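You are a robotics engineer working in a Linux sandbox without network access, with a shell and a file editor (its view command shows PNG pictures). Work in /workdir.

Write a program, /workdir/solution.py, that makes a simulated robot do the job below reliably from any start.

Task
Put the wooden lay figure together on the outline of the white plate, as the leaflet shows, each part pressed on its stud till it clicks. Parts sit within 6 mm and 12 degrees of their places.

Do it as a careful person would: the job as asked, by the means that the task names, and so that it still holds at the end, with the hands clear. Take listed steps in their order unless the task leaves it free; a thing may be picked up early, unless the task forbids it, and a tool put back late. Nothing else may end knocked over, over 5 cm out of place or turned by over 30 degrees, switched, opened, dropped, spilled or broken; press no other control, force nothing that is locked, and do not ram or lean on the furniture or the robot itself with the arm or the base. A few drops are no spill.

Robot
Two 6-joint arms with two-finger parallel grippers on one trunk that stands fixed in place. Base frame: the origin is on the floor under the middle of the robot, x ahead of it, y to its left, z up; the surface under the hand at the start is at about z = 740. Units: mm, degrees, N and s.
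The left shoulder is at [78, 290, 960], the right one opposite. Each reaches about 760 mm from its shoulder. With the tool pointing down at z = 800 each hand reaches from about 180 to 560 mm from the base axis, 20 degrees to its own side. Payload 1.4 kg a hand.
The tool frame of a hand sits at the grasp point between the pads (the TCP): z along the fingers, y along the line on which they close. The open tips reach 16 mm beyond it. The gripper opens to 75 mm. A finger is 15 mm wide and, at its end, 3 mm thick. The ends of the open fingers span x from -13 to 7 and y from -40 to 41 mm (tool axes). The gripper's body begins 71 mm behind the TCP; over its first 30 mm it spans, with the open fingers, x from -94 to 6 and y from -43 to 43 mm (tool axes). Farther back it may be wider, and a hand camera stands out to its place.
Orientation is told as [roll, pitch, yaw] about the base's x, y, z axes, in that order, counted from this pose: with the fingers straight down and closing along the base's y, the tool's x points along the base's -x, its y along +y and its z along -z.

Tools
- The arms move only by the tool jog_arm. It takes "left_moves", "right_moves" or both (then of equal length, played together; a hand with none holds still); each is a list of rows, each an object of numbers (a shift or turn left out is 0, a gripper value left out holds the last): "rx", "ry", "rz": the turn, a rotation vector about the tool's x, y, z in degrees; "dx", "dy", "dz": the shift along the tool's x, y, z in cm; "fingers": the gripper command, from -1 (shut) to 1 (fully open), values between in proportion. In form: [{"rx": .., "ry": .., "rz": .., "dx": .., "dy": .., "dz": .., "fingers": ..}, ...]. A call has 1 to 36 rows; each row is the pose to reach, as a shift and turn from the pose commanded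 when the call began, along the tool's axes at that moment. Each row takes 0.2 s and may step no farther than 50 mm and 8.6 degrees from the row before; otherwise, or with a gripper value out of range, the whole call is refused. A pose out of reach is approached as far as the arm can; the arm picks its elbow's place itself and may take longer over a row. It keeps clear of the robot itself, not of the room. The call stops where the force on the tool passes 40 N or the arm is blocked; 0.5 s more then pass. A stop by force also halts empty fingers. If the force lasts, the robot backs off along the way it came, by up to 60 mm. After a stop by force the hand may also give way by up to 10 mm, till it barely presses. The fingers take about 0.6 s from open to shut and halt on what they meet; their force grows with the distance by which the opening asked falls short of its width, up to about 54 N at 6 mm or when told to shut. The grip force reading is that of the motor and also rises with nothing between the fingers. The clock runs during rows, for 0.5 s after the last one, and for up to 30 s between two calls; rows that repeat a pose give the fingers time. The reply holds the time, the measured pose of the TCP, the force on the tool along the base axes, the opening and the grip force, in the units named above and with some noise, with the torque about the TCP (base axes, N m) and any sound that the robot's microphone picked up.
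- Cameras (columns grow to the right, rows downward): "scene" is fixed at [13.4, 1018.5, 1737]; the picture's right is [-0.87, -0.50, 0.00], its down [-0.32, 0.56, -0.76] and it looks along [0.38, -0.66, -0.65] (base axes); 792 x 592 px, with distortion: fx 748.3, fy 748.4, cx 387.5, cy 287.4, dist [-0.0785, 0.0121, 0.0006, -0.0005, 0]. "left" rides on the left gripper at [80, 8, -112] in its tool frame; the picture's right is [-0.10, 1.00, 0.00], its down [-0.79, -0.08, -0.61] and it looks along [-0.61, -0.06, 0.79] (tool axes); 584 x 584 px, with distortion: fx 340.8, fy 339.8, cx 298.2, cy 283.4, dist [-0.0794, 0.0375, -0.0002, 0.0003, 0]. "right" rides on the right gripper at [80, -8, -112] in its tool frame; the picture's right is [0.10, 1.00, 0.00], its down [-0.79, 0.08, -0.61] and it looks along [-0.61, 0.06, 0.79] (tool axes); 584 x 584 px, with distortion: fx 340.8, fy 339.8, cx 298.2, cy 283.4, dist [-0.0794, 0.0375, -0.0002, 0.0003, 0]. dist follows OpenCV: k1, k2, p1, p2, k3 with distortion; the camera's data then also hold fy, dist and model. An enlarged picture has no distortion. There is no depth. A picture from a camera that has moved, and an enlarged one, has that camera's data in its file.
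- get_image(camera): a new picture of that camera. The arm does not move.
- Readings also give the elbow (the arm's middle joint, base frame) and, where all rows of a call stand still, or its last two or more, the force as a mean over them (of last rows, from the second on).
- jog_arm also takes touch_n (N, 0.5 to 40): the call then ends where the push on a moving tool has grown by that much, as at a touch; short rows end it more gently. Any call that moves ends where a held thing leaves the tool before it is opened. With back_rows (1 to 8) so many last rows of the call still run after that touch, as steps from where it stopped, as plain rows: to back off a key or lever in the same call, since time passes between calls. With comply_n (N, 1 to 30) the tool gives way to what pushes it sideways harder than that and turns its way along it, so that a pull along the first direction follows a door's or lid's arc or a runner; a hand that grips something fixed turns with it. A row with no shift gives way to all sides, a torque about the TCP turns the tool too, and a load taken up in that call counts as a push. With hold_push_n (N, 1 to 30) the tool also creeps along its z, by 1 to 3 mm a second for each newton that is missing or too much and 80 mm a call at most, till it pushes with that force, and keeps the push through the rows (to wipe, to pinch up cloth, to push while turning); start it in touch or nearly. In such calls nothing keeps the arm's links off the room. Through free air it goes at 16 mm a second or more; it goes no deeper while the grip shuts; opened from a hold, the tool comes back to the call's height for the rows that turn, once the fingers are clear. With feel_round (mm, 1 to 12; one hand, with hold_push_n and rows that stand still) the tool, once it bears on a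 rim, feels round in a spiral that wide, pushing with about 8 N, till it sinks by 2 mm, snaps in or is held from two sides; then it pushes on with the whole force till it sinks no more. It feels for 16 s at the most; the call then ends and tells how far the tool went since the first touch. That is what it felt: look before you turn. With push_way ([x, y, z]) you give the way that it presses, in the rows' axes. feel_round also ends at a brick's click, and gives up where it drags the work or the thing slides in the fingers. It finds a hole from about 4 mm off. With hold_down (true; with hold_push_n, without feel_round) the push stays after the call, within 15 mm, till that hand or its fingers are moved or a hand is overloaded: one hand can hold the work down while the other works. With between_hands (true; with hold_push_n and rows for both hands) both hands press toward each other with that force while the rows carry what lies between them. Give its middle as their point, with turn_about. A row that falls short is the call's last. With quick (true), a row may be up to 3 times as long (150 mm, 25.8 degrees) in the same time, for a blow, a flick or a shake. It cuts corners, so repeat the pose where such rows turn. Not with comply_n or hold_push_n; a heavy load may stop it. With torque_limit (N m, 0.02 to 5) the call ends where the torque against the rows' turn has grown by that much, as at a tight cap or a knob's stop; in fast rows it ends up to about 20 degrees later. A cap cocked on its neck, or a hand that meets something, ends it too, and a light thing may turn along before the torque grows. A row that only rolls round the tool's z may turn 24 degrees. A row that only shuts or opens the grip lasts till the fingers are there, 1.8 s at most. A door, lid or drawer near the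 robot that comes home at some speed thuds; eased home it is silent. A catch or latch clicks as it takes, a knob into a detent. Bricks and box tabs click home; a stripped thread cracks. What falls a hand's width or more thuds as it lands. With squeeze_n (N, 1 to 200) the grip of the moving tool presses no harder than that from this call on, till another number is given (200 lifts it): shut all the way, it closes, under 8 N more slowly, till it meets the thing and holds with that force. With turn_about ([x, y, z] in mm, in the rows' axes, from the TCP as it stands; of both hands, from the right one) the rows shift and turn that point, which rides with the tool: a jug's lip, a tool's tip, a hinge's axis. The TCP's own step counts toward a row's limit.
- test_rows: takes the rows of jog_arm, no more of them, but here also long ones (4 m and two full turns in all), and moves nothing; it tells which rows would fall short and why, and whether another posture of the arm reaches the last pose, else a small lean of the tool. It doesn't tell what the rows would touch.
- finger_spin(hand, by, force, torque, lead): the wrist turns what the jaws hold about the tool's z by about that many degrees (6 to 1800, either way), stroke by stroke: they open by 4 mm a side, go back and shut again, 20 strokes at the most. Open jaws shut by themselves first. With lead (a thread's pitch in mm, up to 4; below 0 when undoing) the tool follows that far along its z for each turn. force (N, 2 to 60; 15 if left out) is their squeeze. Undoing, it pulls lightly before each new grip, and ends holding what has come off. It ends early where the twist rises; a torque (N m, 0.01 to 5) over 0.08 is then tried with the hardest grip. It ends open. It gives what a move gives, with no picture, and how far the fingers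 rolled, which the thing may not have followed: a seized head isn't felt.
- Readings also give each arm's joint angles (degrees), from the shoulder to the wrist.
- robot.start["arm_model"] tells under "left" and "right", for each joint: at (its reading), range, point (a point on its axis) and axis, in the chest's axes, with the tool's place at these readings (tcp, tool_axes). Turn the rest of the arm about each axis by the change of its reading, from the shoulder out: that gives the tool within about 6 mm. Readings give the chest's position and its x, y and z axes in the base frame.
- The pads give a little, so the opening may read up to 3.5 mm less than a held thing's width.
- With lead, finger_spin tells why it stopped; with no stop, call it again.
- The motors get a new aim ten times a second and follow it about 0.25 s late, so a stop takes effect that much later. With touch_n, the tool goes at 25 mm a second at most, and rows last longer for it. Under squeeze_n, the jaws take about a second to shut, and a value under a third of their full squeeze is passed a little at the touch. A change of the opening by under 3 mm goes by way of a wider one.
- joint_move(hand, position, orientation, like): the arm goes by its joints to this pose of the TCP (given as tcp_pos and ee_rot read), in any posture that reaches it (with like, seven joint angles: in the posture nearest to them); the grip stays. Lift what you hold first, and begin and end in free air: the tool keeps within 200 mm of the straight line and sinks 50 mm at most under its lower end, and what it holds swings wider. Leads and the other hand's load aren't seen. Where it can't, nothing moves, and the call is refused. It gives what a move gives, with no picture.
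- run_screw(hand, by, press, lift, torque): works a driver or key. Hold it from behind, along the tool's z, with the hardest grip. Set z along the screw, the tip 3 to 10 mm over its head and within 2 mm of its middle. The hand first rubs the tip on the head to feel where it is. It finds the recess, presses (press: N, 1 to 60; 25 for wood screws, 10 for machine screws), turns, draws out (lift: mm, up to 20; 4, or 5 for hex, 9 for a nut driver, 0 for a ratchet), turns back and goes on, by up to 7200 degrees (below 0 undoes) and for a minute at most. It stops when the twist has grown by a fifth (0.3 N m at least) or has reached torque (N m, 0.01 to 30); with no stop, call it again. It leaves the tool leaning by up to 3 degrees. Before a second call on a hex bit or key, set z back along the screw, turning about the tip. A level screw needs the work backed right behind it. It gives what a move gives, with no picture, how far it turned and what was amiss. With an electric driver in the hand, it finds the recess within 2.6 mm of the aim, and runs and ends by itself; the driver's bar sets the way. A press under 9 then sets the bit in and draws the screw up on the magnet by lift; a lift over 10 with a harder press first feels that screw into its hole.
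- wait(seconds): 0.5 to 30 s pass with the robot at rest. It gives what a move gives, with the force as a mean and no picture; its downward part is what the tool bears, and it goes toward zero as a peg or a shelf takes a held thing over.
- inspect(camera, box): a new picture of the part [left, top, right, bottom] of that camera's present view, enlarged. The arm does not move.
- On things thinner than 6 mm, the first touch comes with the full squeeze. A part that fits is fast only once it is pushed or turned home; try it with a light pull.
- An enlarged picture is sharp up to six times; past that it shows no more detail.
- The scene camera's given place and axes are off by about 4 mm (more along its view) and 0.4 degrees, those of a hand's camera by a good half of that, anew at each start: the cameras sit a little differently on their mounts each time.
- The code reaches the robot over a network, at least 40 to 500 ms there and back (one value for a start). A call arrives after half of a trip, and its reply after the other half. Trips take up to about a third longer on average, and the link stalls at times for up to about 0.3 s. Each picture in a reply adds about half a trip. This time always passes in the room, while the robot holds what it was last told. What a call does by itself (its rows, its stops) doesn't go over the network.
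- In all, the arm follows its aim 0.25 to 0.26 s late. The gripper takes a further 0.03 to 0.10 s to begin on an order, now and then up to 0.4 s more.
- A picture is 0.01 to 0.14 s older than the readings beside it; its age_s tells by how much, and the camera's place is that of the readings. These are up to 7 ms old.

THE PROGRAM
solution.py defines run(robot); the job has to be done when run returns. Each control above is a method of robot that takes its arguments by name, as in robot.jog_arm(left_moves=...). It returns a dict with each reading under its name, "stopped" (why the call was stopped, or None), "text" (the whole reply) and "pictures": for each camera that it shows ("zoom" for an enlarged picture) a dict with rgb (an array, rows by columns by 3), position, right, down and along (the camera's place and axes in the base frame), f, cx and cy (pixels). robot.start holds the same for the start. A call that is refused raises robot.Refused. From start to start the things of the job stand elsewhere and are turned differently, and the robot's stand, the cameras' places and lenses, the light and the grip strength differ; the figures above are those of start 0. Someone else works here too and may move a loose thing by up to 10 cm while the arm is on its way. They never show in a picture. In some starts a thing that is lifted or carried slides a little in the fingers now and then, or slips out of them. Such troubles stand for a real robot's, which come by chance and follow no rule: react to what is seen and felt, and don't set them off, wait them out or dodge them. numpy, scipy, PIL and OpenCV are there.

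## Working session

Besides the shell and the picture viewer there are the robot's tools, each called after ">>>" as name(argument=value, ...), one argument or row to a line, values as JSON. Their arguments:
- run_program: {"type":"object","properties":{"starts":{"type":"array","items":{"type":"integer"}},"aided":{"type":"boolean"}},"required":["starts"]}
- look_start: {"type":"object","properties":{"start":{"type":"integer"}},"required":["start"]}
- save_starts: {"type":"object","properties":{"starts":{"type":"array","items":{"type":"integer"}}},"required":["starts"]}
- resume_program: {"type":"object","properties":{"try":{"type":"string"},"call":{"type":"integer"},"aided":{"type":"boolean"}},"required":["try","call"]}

Start 0 reads:
t: 0.0
left_tcp_pos: [300.9, 142.3, 965.3]
left_ee_rot: [-0.1, 0.4, -0.3]
left_wrist_force: [0.1, -1.0, -0.9]
left_wrist_torque: [0.0, -0.02, -0.01]
left_width: 75.2
left_grasp_force: 0.1
left_joint angles: [28.8, 12.0, 0.0, 94.7, 73.6, 89.8, 28.6]
left_elbow: [125.7, 266.0, 1217.5]
right_tcp_pos: [316.5, -107.5, 964.9]
right_ee_rot: [0.4, -0.1, 0.2]
right_wrist_force: [0.9, -0.5, -0.4]
right_wrist_torque: [0.0, 0.03, -0.01]
right_width: 74.9
right_grasp_force: 0.2
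right_joint angles: [32.5, 18.4, 0.0, 86.5, 74.8, 89.7, 32.3]
right_elbow: [147.6, -244.3, 1211.4]
chest position: [0.2, -0.2, 960.1]
chest axes: [[1.0, 0.0, 0.0], [0.0, 1.0, 0.0], [0.0, 0.0, 1.0]]
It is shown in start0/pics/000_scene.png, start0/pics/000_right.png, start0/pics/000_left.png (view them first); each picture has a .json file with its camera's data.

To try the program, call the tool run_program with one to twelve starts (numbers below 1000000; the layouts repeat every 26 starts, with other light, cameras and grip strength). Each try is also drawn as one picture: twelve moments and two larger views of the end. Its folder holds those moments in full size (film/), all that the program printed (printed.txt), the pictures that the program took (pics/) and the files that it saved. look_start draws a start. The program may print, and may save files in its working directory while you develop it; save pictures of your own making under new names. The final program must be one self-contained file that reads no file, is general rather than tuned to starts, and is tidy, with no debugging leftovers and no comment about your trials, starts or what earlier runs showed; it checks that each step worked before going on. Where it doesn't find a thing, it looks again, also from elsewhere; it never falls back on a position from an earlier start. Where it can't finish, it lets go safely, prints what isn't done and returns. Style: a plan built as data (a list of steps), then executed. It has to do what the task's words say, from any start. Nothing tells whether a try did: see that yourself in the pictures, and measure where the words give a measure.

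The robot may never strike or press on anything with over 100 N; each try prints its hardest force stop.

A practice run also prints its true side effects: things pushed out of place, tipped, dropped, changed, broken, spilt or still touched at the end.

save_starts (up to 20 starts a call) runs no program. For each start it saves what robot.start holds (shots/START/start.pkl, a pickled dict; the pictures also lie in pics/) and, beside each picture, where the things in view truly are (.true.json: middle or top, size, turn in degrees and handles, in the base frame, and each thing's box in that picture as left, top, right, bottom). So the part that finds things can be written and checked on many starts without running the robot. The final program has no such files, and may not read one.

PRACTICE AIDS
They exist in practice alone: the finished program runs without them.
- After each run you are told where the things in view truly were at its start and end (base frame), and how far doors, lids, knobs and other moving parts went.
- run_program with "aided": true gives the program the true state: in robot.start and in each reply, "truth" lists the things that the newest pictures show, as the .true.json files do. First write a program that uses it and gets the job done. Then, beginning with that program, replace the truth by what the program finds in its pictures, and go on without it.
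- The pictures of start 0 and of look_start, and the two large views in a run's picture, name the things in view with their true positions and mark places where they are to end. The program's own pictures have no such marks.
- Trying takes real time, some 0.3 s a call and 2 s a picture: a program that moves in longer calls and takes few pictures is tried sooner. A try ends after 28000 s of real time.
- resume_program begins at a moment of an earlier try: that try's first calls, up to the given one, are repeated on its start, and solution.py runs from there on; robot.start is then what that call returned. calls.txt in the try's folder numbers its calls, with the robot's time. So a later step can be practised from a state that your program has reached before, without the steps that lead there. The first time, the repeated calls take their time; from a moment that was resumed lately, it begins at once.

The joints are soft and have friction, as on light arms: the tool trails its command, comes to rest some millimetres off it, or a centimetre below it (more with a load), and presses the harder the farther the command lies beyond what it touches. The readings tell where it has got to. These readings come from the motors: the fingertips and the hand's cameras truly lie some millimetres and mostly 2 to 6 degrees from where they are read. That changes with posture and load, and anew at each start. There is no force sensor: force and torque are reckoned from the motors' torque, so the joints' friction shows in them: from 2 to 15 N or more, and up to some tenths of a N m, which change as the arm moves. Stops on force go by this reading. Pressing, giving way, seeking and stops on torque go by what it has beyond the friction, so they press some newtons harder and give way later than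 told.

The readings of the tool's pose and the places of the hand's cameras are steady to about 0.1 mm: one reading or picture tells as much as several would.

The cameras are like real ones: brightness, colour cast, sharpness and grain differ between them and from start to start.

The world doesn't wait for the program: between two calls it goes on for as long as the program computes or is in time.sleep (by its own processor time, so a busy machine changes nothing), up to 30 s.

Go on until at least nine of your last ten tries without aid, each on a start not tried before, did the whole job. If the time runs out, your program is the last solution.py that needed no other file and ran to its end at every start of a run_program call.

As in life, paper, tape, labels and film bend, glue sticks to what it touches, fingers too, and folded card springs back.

```bash
cd /workdir; ls -laR . | head -50; cat start0/pics/*.json; nproc; python3 -c "import cv2, scipy, numpy; print(cv2.__version__, scipy.__version__, numpy.__version__)"
```

```text
.:
total 16
drwxr-xr-x  4 agent agent 4096 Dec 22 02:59 .
drwxr-xr-x 22 root  root  4096 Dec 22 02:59 ..
drwxr-xr-x  2 agent agent 4096 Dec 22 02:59 pics
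drwxr-xr-x  3 agent agent 4096 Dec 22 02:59 start0

./pics:
total 8
drwxr-xr-x 2 agent agent 4096 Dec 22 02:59 .
drwxr-xr-x 4 agent agent 4096 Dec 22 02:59 ..

./start0:
total 12
drwxr-xr-x 3 agent agent 4096 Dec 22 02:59 .
drwxr-xr-x 4 agent agent 4096 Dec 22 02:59 ..
drwxr-xr-x 2 agent agent 4096 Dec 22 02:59 pics

./start0/pics:
total 1408
drwxr-xr-x 2 agent agent   4096 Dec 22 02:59 .
drwxr-xr-x 3 agent agent   4096 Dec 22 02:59 ..
-rw-r--r-- 1 agent agent    277 Jan  1  1970 000_left.json
-rw-r--r-- 1 agent agent 398940 Jan  1  1970 000_left.png
-rw-r--r-- 1 agent agent    274 Jan  1  1970 000_right.json
-rw-r--r-- 1 agent agent 401255 Jan  1  1970 000_right.png
-rw-r--r-- 1 agent agent    274 Jan  1  1970 000_scene.json
-rw-r--r-- 1 agent agent 614888 Jan  1  1970 000_scene.png
{"position": [222.2, 150.5, 1077.0], "right": [0.1006, 0.9949, -0.0012], "down": [0.7909, -0.0793, 0.6067], "along": [0.6036, -0.0619, -0.7948], "f": 340.8, "cx": 298.2, "cy": 283.4, "fy": 339.8, "dist": [-0.0794, 0.0375, -0.0002, 0.0003, 0], "model": "radial", "age_s": 0.112}{"position": [236.4, -115.8, 1077.1], "right": [-0.1024, 0.9947, 0.0077], "down": [0.7854, 0.0762, 0.6144], "along": [0.6105, 0.069, -0.789], "f": 340.8, "cx": 298.2, "cy": 283.4, "fy": 339.8, "dist": [-0.0794, 0.0375, -0.0002, 0.0003, 0], "model": "radial", "age_s": 0.136}{"position": [13.4, 1018.5, 1737.0], "right": [-0.8681, -0.4964, 0.0], "down": [-0.3221, 0.5631, -0.761], "along": [0.3778, -0.6606, -0.6487], "f": 748.3, "cx": 387.5, "cy": 287.4, "fy": 748.4, "dist": [-0.0785, 0.0121, 0.0006, -0.0005, 0], "model": "radial", "age_s": 0.11}2
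4.12.0 1.16.1 2.3.5
```

View /workdir/start0/pics/000_scene.png

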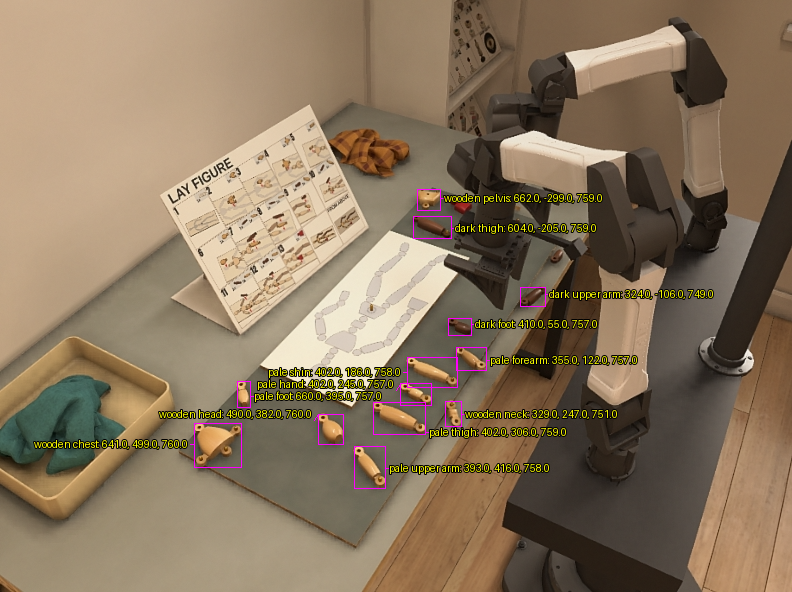

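View /workdir/start0/pics/000_right.png

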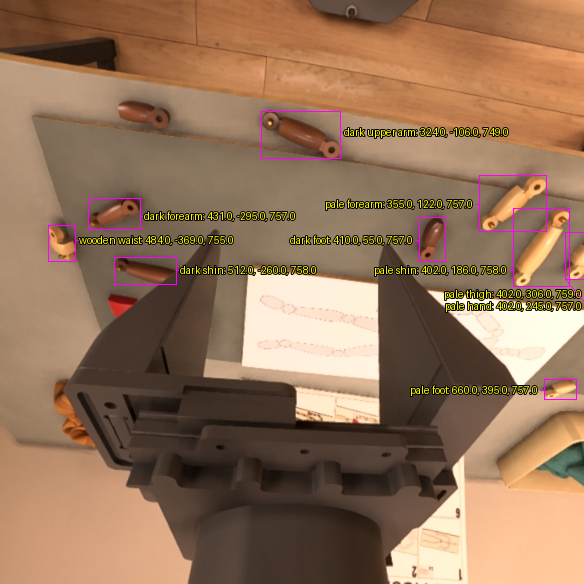

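View /workdir/start0/pics/000_left.png

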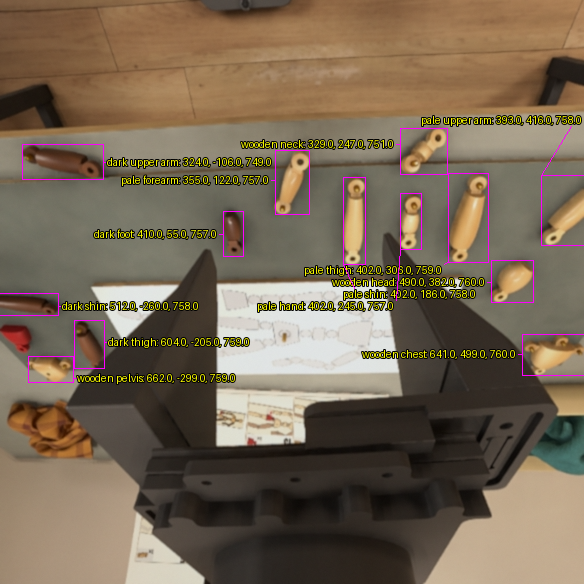

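>>> save_starts(
  starts=[0,1,2,3,4,5,6,7,8,9,10,11,12],
)

```text
shots/0: start.pkl, pics/000_scene.true.json, pics/000_right.true.json, pics/000_left.true.json
shots/1: start.pkl, pics/000_scene.true.json, pics/000_right.true.json, pics/000_left.true.json
shots/2: start.pkl, pics/000_scene.true.json, pics/000_right.true.json, pics/000_left.true.json
shots/3: start.pkl, pics/000_scene.true.json, pics/000_right.true.json, pics/000_left.true.json
shots/4: start.pkl, pics/000_scene.true.json, pics/000_right.true.json, pics/000_left.true.json
shots/5: start.pkl, pics/000_scene.true.json, pics/000_right.true.json, pics/000_left.true.json
shots/6: start.pkl, pics/000_scene.true.json, pics/000_right.true.json, pics/000_left.true.json
shots/7: start.pkl, pics/000_scene.true.json, pics/000_right.true.json, pics/000_left.true.json
shots/8: start.pkl, pics/000_scene.true.json, pics/000_right.true.json, pics/000_left.true.json
shots/9: start.pkl, pics/000_scene.true.json, pics/000_right.true.json, pics/000_left.true.json
shots/10: start.pkl, pics/000_scene.true.json, pics/000_right.true.json, pics/000_left.true.json
shots/11: start.pkl, pics/000_scene.true.json, pics/000_right.true.json, pics/000_left.true.json
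shots/12: start.pkl, pics/000_scene.true.json, pics/000_right.true.json, pics/000_left.true.json
```

>>> look_start(
  start=1,
)

```text
t: 0.0
left_tcp_pos: [298.1, 399.6, 963.6]
left_ee_rot: [0.2, 0.3, 0.2]
left_wrist_force: [-0.4, 0.4, 0.1]
left_wrist_torque: [-0.03, 0.02, 0.04]
left_width: 75.0
left_grasp_force: 0.0
left_joint angles: [-19.3, 6.2, 0.0, 101.8, 72.2, 90.3, -19.0]
left_elbow: [104.7, 315.4, 1221.1]
right_tcp_pos: [336.3, -293.1, 986.0]
right_ee_rot: [0.2, -0.1, 0.3]
right_wrist_force: [-0.2, 0.3, -0.2]
right_wrist_torque: [0.02, 0.0, -0.05]
right_width: 75.0
right_grasp_force: 0.0
right_joint angles: [1.1, 10.4, 0.0, 91.9, 77.6, 89.8, 0.8]
right_elbow: [126.5, -297.4, 1220.3]
chest position: [-0.1, 0.0, 959.8]
chest axes: [[1.0, 0.0, 0.0], [0.0, 1.0, 0.0], [0.0, 0.0, 1.0]]
pictures: runs/002_start1/pics/000_scene.png, runs/002_start1/pics/000_right.png, runs/002_start1/pics/000_left.png
```

```bash
cd /workdir; ls shots/0 shots/0/pics; python3 -c "
import json,pickle
for c in ['scene','left','right']:
    d=json.load(open(f'shots/0/pics/000_{c}.true.json'))
    print(c, type(d))
    if isinstance(d,dict):
        for k,v in d.items():
            if isinstance(v,list):
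                print(k)
                for x in v: print('  ',x)
            else: print(k,v)
    else:
        for x in d: print('  ',x)
s=pickle.load(open('shots/0/start.pkl','rb'))
for k,v in s.items():
    if k!='pictures': print(k,':',v)
print(s['pictures'].keys(), s['pictures']['left'].keys())
"
```

```text
shots/0:
pics
start.pkl

shots/0/pics:
000_left.json
000_left.png
000_left.true.json
000_right.json
000_right.png
000_right.true.json
000_scene.json
000_scene.png
000_scene.true.json
scene <class 'dict'>
time_s 0.0
things
   {'name': 'wooden pelvis', 'centre': [662.0, -299.0, 759.0], 'size': [71.0, 54.0, 20.0], 'yaw': -72.0, 'tilt': 0, 'foot_top_z': [749.0, 769.0], 'box': [417, 189, 440, 210]}
   {'name': 'wooden waist', 'centre': [484.0, -369.0, 755.0], 'size': [52.0, 26.0, 19.0], 'yaw': 173.0, 'tilt': 31, 'foot_top_z': [738.0, 771.0]}
   {'name': 'wooden chest', 'centre': [641.0, 499.0, 760.0], 'size': [80.0, 93.0, 22.0], 'yaw': -8.0, 'tilt': 0, 'foot_top_z': [749.0, 771.0], 'box': [194, 423, 241, 467]}
   {'name': 'wooden neck', 'centre': [329.0, 247.0, 751.0], 'size': [46.0, 18.0, 17.0], 'yaw': 127.0, 'tilt': 30, 'foot_top_z': [731.0, 771.0], 'box': [445, 401, 461, 426]}
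   {'name': 'wooden head', 'centre': [490.0, 382.0, 760.0], 'size': [55.0, 30.0, 22.0], 'yaw': -28.0, 'tilt': 0, 'foot_top_z': [749.0, 771.0], 'box': [318, 414, 343, 444]}
   {'name': 'pale thigh', 'centre': [402.0, 306.0, 759.0], 'size': [97.0, 29.0, 20.0], 'yaw': -171.0, 'tilt': 0, 'foot_top_z': [749.0, 769.0], 'box': [373, 402, 425, 434]}
   {'name': 'pale shin', 'centre': [402.0, 186.0, 758.0], 'size': [98.0, 21.0, 18.0], 'yaw': -177.0, 'tilt': 0, 'foot_top_z': [749.0, 767.0], 'box': [407, 357, 457, 387]}
   {'name': 'pale foot', 'centre': [660.0, 395.0, 757.0], 'size': [46.0, 27.0, 16.0], 'yaw': 156.0, 'tilt': 0, 'foot_top_z': [749.0, 765.0], 'box': [237, 381, 250, 407]}
   {'name': 'pale upper arm', 'centre': [393.0, 416.0, 758.0], 'size': [66.0, 52.0, 18.0], 'yaw': -170.0, 'tilt': 0, 'foot_top_z': [749.0, 767.0], 'box': [354, 446, 385, 488]}
   {'name': 'pale forearm', 'centre': [355.0, 122.0, 757.0], 'size': [70.0, 20.0, 17.0], 'yaw': -26.0, 'tilt': 0, 'foot_top_z': [749.0, 766.0], 'box': [456, 347, 486, 370]}
   {'name': 'pale hand', 'centre': [402.0, 245.0, 757.0], 'size': [58.0, 16.0, 16.0], 'yaw': 180.0, 'tilt': 0, 'foot_top_z': [749.0, 765.0], 'box': [400, 383, 431, 405]}
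   {'name': 'dark thigh', 'centre': [604.0, -205.0, 759.0], 'size': [94.0, 42.0, 20.0], 'yaw': 155.0, 'tilt': 0, 'foot_top_z': [749.0, 769.0], 'box': [413, 216, 451, 238]}
   {'name': 'dark shin', 'centre': [512.0, -260.0, 758.0], 'size': [97.0, 26.0, 18.0], 'yaw': -93.0, 'tilt': 0, 'foot_top_z': [749.0, 767.0]}
   {'name': 'dark foot', 'centre': [410.0, 55.0, 757.0], 'size': [47.0, 25.0, 16.0], 'yaw': 164.0, 'tilt': 0, 'foot_top_z': [749.0, 765.0], 'box': [448, 318, 471, 335]}
   {'name': 'dark upper arm', 'centre': [324.0, -106.0, 749.0], 'size': [64.0, 55.0, 18.0], 'yaw': -143.0, 'tilt': 0, 'foot_top_z': [740.0, 758.0], 'box': [520, 287, 545, 306]}
   {'name': 'dark forearm', 'centre': [431.0, -295.0, 757.0], 'size': [67.0, 34.0, 17.0], 'yaw': -39.0, 'tilt': 0, 'foot_top_z': [749.0, 766.0]}
left <class 'dict'>
time_s 0.0
things
   {'name': 'wooden pelvis', 'centre': [662.0, -299.0, 759.0], 'size': [71.0, 54.0, 20.0], 'yaw': -72.0, 'tilt': 0, 'foot_top_z': [749.0, 769.0], 'box': [28, 356, 73, 382]}
   {'name': 'wooden waist', 'centre': [484.0, -369.0, 755.0], 'size': [52.0, 26.0, 19.0], 'yaw': 173.0, 'tilt': 31, 'foot_top_z': [738.0, 771.0]}
   {'name': 'wooden chest', 'centre': [641.0, 499.0, 760.0], 'size': [80.0, 93.0, 22.0], 'yaw': -8.0, 'tilt': 0, 'foot_top_z': [749.0, 771.0], 'box': [522, 334, 584, 375]}
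   {'name': 'wooden neck', 'centre': [329.0, 247.0, 751.0], 'size': [46.0, 18.0, 17.0], 'yaw': 127.0, 'tilt': 30, 'foot_top_z': [731.0, 771.0], 'box': [400, 128, 447, 174]}
   {'name': 'wooden head', 'centre': [490.0, 382.0, 760.0], 'size': [55.0, 30.0, 22.0], 'yaw': -28.0, 'tilt': 0, 'foot_top_z': [749.0, 771.0], 'box': [491, 260, 533, 302]}
   {'name': 'pale thigh', 'centre': [402.0, 306.0, 759.0], 'size': [97.0, 29.0, 20.0], 'yaw': -171.0, 'tilt': 0, 'foot_top_z': [749.0, 769.0], 'box': [448, 173, 488, 262]}
   {'name': 'pale shin', 'centre': [402.0, 186.0, 758.0], 'size': [98.0, 21.0, 18.0], 'yaw': -177.0, 'tilt': 0, 'foot_top_z': [749.0, 767.0], 'box': [343, 177, 365, 264]}
   {'name': 'pale foot', 'centre': [660.0, 395.0, 757.0], 'size': [46.0, 27.0, 16.0], 'yaw': 156.0, 'tilt': 0, 'foot_top_z': [749.0, 765.0]}
   {'name': 'pale upper arm', 'centre': [393.0, 416.0, 758.0], 'size': [66.0, 52.0, 18.0], 'yaw': -170.0, 'tilt': 0, 'foot_top_z': [749.0, 767.0], 'box': [541, 175, 602, 245]}
   {'name': 'pale forearm', 'centre': [355.0, 122.0, 757.0], 'size': [70.0, 20.0, 17.0], 'yaw': -26.0, 'tilt': 0, 'foot_top_z': [749.0, 766.0], 'box': [275, 150, 309, 214]}
   {'name': 'pale hand', 'centre': [402.0, 245.0, 757.0], 'size': [58.0, 16.0, 16.0], 'yaw': 180.0, 'tilt': 0, 'foot_top_z': [749.0, 765.0], 'box': [400, 193, 421, 249]}
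   {'name': 'dark thigh', 'centre': [604.0, -205.0, 759.0], 'size': [94.0, 42.0, 20.0], 'yaw': 155.0, 'tilt': 0, 'foot_top_z': [749.0, 769.0], 'box': [74, 320, 104, 368]}
   {'name': 'dark shin', 'centre': [512.0, -260.0, 758.0], 'size': [97.0, 26.0, 18.0], 'yaw': -93.0, 'tilt': 0, 'foot_top_z': [749.0, 767.0], 'box': [-5, 293, 58, 315]}
   {'name': 'dark foot', 'centre': [410.0, 55.0, 757.0], 'size': [47.0, 25.0, 16.0], 'yaw': 164.0, 'tilt': 0, 'foot_top_z': [749.0, 765.0], 'box': [223, 211, 243, 256]}
   {'name': 'dark upper arm', 'centre': [324.0, -106.0, 749.0], 'size': [64.0, 55.0, 18.0], 'yaw': -143.0, 'tilt': 0, 'foot_top_z': [740.0, 758.0], 'box': [22, 144, 103, 179]}
   {'name': 'dark forearm', 'centre': [431.0, -295.0, 757.0], 'size': [67.0, 34.0, 17.0], 'yaw': -39.0, 'tilt': 0, 'foot_top_z': [749.0, 766.0]}
right <class 'dict'>
time_s 0.0
things
   {'name': 'wooden pelvis', 'centre': [662.0, -299.0, 759.0], 'size': [71.0, 54.0, 20.0], 'yaw': -72.0, 'tilt': 0, 'foot_top_z': [749.0, 769.0]}
   {'name': 'wooden waist', 'centre': [484.0, -369.0, 755.0], 'size': [52.0, 26.0, 19.0], 'yaw': 173.0, 'tilt': 31, 'foot_top_z': [738.0, 771.0], 'box': [48, 225, 75, 261]}
   {'name': 'wooden chest', 'centre': [641.0, 499.0, 760.0], 'size': [80.0, 93.0, 22.0], 'yaw': -8.0, 'tilt': 0, 'foot_top_z': [749.0, 771.0]}
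   {'name': 'wooden neck', 'centre': [329.0, 247.0, 751.0], 'size': [46.0, 18.0, 17.0], 'yaw': 127.0, 'tilt': 30, 'foot_top_z': [731.0, 771.0]}
   {'name': 'wooden head', 'centre': [490.0, 382.0, 760.0], 'size': [55.0, 30.0, 22.0], 'yaw': -28.0, 'tilt': 0, 'foot_top_z': [749.0, 771.0]}
   {'name': 'pale thigh', 'centre': [402.0, 306.0, 759.0], 'size': [97.0, 29.0, 20.0], 'yaw': -171.0, 'tilt': 0, 'foot_top_z': [749.0, 769.0], 'box': [597, 274, 602, 296]}
   {'name': 'pale shin', 'centre': [402.0, 186.0, 758.0], 'size': [98.0, 21.0, 18.0], 'yaw': -177.0, 'tilt': 0, 'foot_top_z': [749.0, 767.0], 'box': [513, 208, 569, 286]}
   {'name': 'pale foot', 'centre': [660.0, 395.0, 757.0], 'size': [46.0, 27.0, 16.0], 'yaw': 156.0, 'tilt': 0, 'foot_top_z': [749.0, 765.0], 'box': [544, 379, 576, 399]}
   {'name': 'pale upper arm', 'centre': [393.0, 416.0, 758.0], 'size': [66.0, 52.0, 18.0], 'yaw': -170.0, 'tilt': 0, 'foot_top_z': [749.0, 767.0]}
   {'name': 'pale forearm', 'centre': [355.0, 122.0, 757.0], 'size': [70.0, 20.0, 17.0], 'yaw': -26.0, 'tilt': 0, 'foot_top_z': [749.0, 766.0], 'box': [479, 175, 546, 231]}
   {'name': 'pale hand', 'centre': [402.0, 245.0, 757.0], 'size': [58.0, 16.0, 16.0], 'yaw': 180.0, 'tilt': 0, 'foot_top_z': [749.0, 765.0], 'box': [565, 232, 602, 279]}
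   {'name': 'dark thigh', 'centre': [604.0, -205.0, 759.0], 'size': [94.0, 42.0, 20.0], 'yaw': 155.0, 'tilt': 0, 'foot_top_z': [749.0, 769.0]}
   {'name': 'dark shin', 'centre': [512.0, -260.0, 758.0], 'size': [97.0, 26.0, 18.0], 'yaw': -93.0, 'tilt': 0, 'foot_top_z': [749.0, 767.0], 'box': [114, 257, 176, 284]}
   {'name': 'dark foot', 'centre': [410.0, 55.0, 757.0], 'size': [47.0, 25.0, 16.0], 'yaw': 164.0, 'tilt': 0, 'foot_top_z': [749.0, 765.0], 'box': [419, 217, 445, 261]}
   {'name': 'dark upper arm', 'centre': [324.0, -106.0, 749.0], 'size': [64.0, 55.0, 18.0], 'yaw': -143.0, 'tilt': 0, 'foot_top_z': [740.0, 758.0], 'box': [261, 111, 340, 158]}
   {'name': 'dark forearm', 'centre': [431.0, -295.0, 757.0], 'size': [67.0, 34.0, 17.0], 'yaw': -39.0, 'tilt': 0, 'foot_top_z': [749.0, 766.0], 'box': [88, 198, 140, 229]}
stopped : None
text : t: 0.0
left_tcp_pos: [300.9, 142.3, 965.3]
left_ee_rot: [-0.1, 0.4, -0.3]
left_wrist_force: [0.1, -1.0, -0.9]
left_wrist_torque: [0.0, -0.02, -0.01]
left_width: 75.2
left_grasp_force: 0.1
left_joint angles: [28.8, 12.0, 0.0, 94.7, 73.6, 89.8, 28.6]
left_elbow: [125.7, 266.0, 1217.5]
right_tcp_pos: [316.5, -107.5, 964.9]
right_ee_rot: [0.4, -0.1, 0.2]
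right_wrist_force: [0.9, -0.5, -0.4]
right_wrist_torque: [0.0, 0.03, -0.01]
right_width: 74.9
right_grasp_force: 0.2
right_joint angles: [32.5, 18.4, 0.0, 86.5, 74.8, 89.7, 32.3]
right_elbow: [147.6, -244.3, 1211.4]
chest position: [0.2, -0.2, 960.1]
chest axes: [[1.0, 0.0, 0.0], [0.0, 1.0, 0.0], [0.0, 0.0, 1.0]]
t : 0.0
left_tcp_pos : [300.9, 142.3, 965.3]
left_ee_rot : [-0.1, 0.4, -0.3]
left_wrist_force : [0.1, -1.0, -0.9]
left_wrist_torque : [0.0, -0.02, -0.01]
left_width : 75.2
left_grasp_force : 0.1
left_joint angles : [28.8, 12.0, 0.0, 94.7, 73.6, 89.8, 28.6]
left_elbow : [125.7, 266.0, 1217.5]
right_tcp_pos : [316.5, -107.5, 964.9]
right_ee_rot : [0.4, -0.1, 0.2]
right_wrist_force : [0.9, -0.5, -0.4]
right_wrist_torque : [0.0, 0.03, -0.01]
right_width : 74.9
right_grasp_force : 0.2
right_joint angles : [32.5, 18.4, 0.0, 86.5, 74.8, 89.7, 32.3]
right_elbow : [147.6, -244.3, 1211.4]
chest position : [0.2, -0.2, 960.1]
chest axes : [[1.0, 0.0, 0.0], [0.0, 1.0, 0.0], [0.0, 0.0, 1.0]]
arm_model : {'left': {'at': [28.84, 12.05, 0.0, 94.67, 73.6, 89.77, 28.56], 'range': [[-148.0, 173.0], [-88.0, 118.0], [0.0, 0.0], [2.0, 175.0], [-88.0, 88.0], [2.0, 178.0], [-118.0, 118.0]], 'point': [[60.0, 300.0, -40.9], [77.5, 290.3, 0.0], [77.5, 290.3, 0.0], [125.8, 263.7, 258.2], [346.4, 142.2, 245.2], [380.7, 123.4, 171.0], [345.8, 142.4, 135.9]], 'axis': [[0.0, 0.0, -1.0], [0.4824, 0.8759, 0.0], [0.0, 0.0, 0.0], [0.4824, 0.8759, 0.0], [0.4824, 0.8759, 0.0], [0.8759, -0.4824, -0.0055], [0.0068, 0.0009, 1.0]], 'slides': [False, False, False, False, False, False, False], 'tcp': [300.9, 142.5, 5.2], 'tool_axes': [[-1.0, 0.0049, 0.0068], [0.0049, 1.0, -0.0009], [-0.0068, -0.0009, -1.0]]}, 'right': {'at': [32.52, 18.42, 0.0, 86.5, 74.75, 89.7, 32.34], 'range': [[-148.0, 173.0], [-88.0,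 118.0], [0.0, 0.0], [2.0, 175.0], [-88.0, 88.0], [2.0, 178.0], [-118.0, 118.0]], 'point': [[60.0, -300.0, -40.9], [76.9, -289.2, 0.0], [76.9, -289.2, 0.0], [147.2, -244.4, 250.5], [359.8, -108.8, 245.4], [393.5, -87.4, 171.7], [360.3, -108.3, 136.1]], 'axis': [[0.0, 0.0, 1.0], [-0.5376, 0.8432, 0.0], [0.0, 0.0, 0.0], [-0.5376, 0.8432, 0.0], [-0.5376, 0.8432, 0.0], [-0.8432, -0.5376, -0.0059], [0.0021, 0.0077, -1.0]], 'slides': [False, False, False, False, False, False, False], 'tcp': [316.5, -107.5, 5.0], 'tool_axes': [[-1.0, -0.0031, -0.0021], [-0.0031, 1.0, 0.0076], [0.0021, 0.0077, -1.0]]}}
dict_keys(['scene', 'right', 'left']) dict_keys(['position', 'right', 'down', 'along', 'f', 'cx', 'cy', 'fy', 'dist', 'model', 'age_s', 'rgb'])
```

View /workdir/runs/002_start1/pics/000_scene.png

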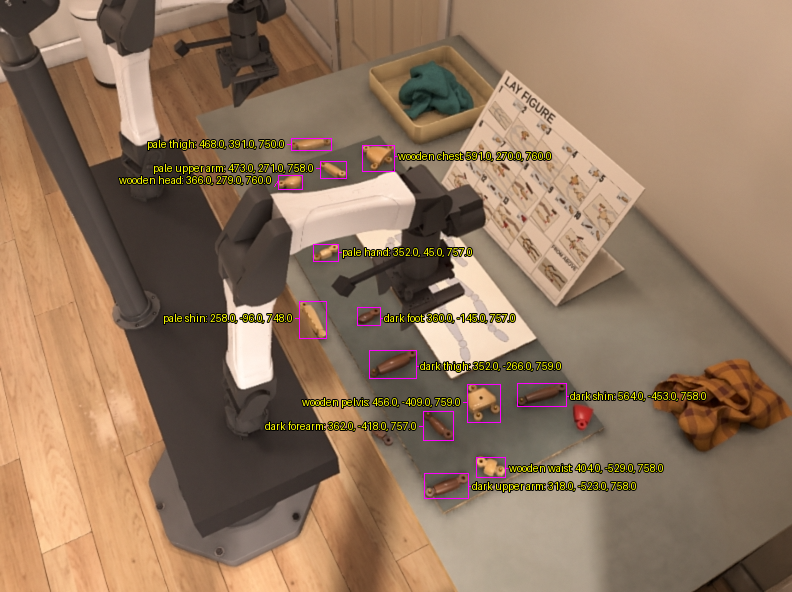

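```bash
cd /workdir; mkdir -p tmp; cat > tmp/montage.py <<'E'
import pickle,cv2,numpy as np,sys
ims=[]
for s in range(12):
    d=pickle.load(open(f'shots/{s}/start.pkl','rb'))
    im=d['pictures']['scene']['rgb'][:,:,::-1].copy()
    cv2.putText(im,str(s),(10,30),0,1,(0,255,0),2)
    ims.append(im)
    print(s,d['pictures']['scene']['position'],d['pictures']['scene']['f'],im.shape,d['left_tcp_pos'],d['right_tcp_pos'],d['pictures']['left']['f'],d['pictures']['left']['rgb'].shape)
for k in range(3):
    a=ims[4*k:4*k+4]
    a=[cv2.resize(x,(792,592)) for x in a]
    cv2.imwrite(f'tmp/m{k}.png',np.vstack([np.hstack(a[:2]),np.hstack(a[2:])]))
E
python3 tmp/montage.py
cat > solution.py <<'E'
import numpy as np
def run(robot):
    robot.inspect(camera='scene', box=[150,95,380,335])
    robot.inspect(camera='scene', box=[160,150,280,270])
    robot.inspect(camera='scene', box=[250,100,370,220])
    robot.inspect(camera='scene', box=[190,220,310,340])
    robot.inspect(camera='scene', box=[260,170,380,290])
    r=robot.inspect(camera='scene', box=[250,220,480,410])
    print(r['text'])
    print({k:(v if k!='rgb' else v.shape) for k,v in r['pictures']['zoom'].items()})
    robot.inspect(camera='left', box=[260,120,500,280])
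    robot.inspect(camera='left', box=[340,170,440,270])
    robot.inspect(camera='right', box=[250,85,350,185])
E
```

```text
0 [  13.4 1018.5 1737. ] 748.3 (592, 792, 3) [300.9, 142.3, 965.3] [316.5, -107.5, 964.9] 340.8 (584, 584, 3)
1 [  13.9 -891.3 1926. ] 715.9 (592, 792, 3) [298.1, 399.6, 963.6] [336.3, -293.1, 986.0] 340.8 (584, 584, 3)
2 [ 317.4  651.  1675. ] 523.7 (592, 792, 3) [276.2, 439.6, 986.0] [281.7, -179.4, 1011.4] 340.8 (584, 584, 3)
3 [ 172.9  551.9 1679.5] 491.8 (592, 792, 3) [263.9, 453.8, 1014.2] [344.8, -191.7, 965.1] 340.8 (584, 584, 3)
4 [ 131.3  415.7 1713. ] 593.5 (592, 792, 3) [292.6, 412.8, 1013.4] [219.8, -506.0, 965.3] 340.8 (584, 584, 3)
5 [ 126.1 -422.5 1753.5] 611.9 (592, 792, 3) [258.0, 464.9, 1006.4] [263.0, -458.3, 964.1] 340.8 (584, 584, 3)
6 [ -327.4 -1314.2  1833.8] 748.3 (592, 792, 3) [289.4, 416.4, 963.4] [310.2, -244.9, 985.4] 340.8 (584, 584, 3)
7 [  95.6 1309.5 2116.2] 748.3 (592, 792, 3) [272.0, 444.1, 964.8] [305.0, -135.2, 1004.5] 340.8 (584, 584, 3)
8 [  73.4 -839.7 1919.9] 692.3 (592, 792, 3) [288.0, 422.6, 964.6] [342.3, -196.4, 964.9] 340.8 (584, 584, 3)
9 [ 309.6 -820.6 1412.2] 582.3 (592, 792, 3) [332.1, 212.7, 997.6] [323.1, -85.9, 964.9] 340.8 (584, 584, 3)
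10 [-334.2  814.7 2248.8] 748.3 (592, 792, 3) [267.3, 55.0, 964.8] [300.0, -256.3, 1000.9] 340.8 (584, 584, 3)
11 [ 117.    10.5 2245.9] 748.3 (592, 792, 3) [276.5, 439.1, 1017.1] [304.0, -137.9, 965.0] 340.8 (584, 584, 3)
```

>>> run_program(
  starts=[0],
  aided=true,
)

```text
start 0: the program ran to its end; ended at 1 s after 9 calls; force stops 0; side effects: none; picture: runs/003_start0/film.png
truly, at the start (base frame, mm): wooden pelvis middle [662.0, -299.0, 759.0], turned -72.0 degrees; wooden waist middle [484.0, -369.0, 755.0], turned 173.0 degrees; wooden chest middle [641.0, 499.0, 760.0], turned -8.0 degrees; wooden neck middle [329.0, 247.0, 751.0], turned 127.0 degrees; wooden head middle [490.0, 382.0, 760.0], turned -28.0 degrees; pale thigh middle [402.0, 306.0, 759.0], turned -171.0 degrees; pale shin middle [402.0, 186.0, 758.0], turned -177.0 degrees; pale foot middle [660.0, 395.0, 757.0], turned 156.0 degrees; pale upper arm middle [393.0, 416.0, 758.0], turned -170.0 degrees; pale forearm middle [355.0, 122.0, 757.0], turned -26.0 degrees; pale hand middle [402.0, 245.0, 757.0], turned 180.0 degrees; dark thigh middle [604.0, -205.0, 759.0], turned 155.0 degrees; dark shin middle [512.0, -260.0, 758.0], turned -93.0 degrees; dark foot middle [410.0, 55.0, 757.0], turned 164.0 degrees; dark upper arm middle [324.0, -106.0, 749.0], turned -143.0 degrees; dark forearm middle [431.0, -295.0, 757.0], turned -39.0 degrees
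truly, at the end (base frame, mm): wooden pelvis middle [662.0, -299.0, 759.0], turned -72.0 degrees; wooden waist middle [484.0, -369.0, 755.0], turned 173.0 degrees; wooden chest middle [641.0, 499.0, 760.0], turned -8.0 degrees; wooden neck middle [329.0, 247.0, 751.0], turned 127.0 degrees; wooden head middle [490.0, 382.0, 760.0], turned -28.0 degrees; pale thigh middle [402.0, 306.0, 759.0], turned -171.0 degrees; pale shin middle [402.0, 186.0, 758.0], turned -177.0 degrees; pale foot middle [660.0, 395.0, 757.0], turned 156.0 degrees; pale upper arm middle [393.0, 416.0, 758.0], turned -170.0 degrees; pale forearm middle [355.0, 122.0, 757.0], turned -26.0 degrees; pale hand middle [402.0, 245.0, 757.0], turned 180.0 degrees; dark thigh middle [604.0, -205.0, 759.0], turned 155.0 degrees; dark shin middle [512.0, -260.0, 758.0], turned -93.0 degrees; dark foot middle [410.0, 55.0, 757.0], turned 164.0 degrees; dark upper arm middle [324.0, -106.0, 749.0], turned -143.0 degrees; dark forearm middle [431.0, -295.0, 757.0], turned -39.0 degrees
3.08 times; it has an f, cx and cy of its own
{'position': array([  13.4, 1018.5, 1737. ]), 'right': array([-0.8681, -0.4964,  0.    ]), 'down': array([-0.3221,  0.5631, -0.761 ]), 'along': array([ 0.3778, -0.6606, -0.6487]), 'f': 2305.0, 'cx': 465.7, 'cy': 208.2, 'age_s': 0.11, 'rgb': (588, 792, 3)}
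```

```bash
cd /workdir; ls runs/003_start0 runs/003_start0/pics; cat runs/003_start0/calls.txt
```

```text
runs/003_start0:
calls.txt
film
film.png
pics
printed.txt
solution.py

runs/003_start0/pics:
000_left.json
000_left.png
000_right.json
000_right.png
000_scene.json
000_scene.png
001_zoom.json
001_zoom.png
002_zoom.json
002_zoom.png
003_zoom.json
003_zoom.png
004_zoom.json
004_zoom.png
005_zoom.json
005_zoom.png
006_zoom.json
006_zoom.png
007_zoom.json
007_zoom.png
008_zoom.json
008_zoom.png
009_zoom.json
009_zoom.png
1 0.1 s inspect
2 0.2 s inspect
3 0.3 s inspect
4 0.4 s inspect
5 0.6 s inspect
6 0.7 s inspect
7 0.8 s inspect
8 0.9 s inspect
9 1.0 s inspect
```

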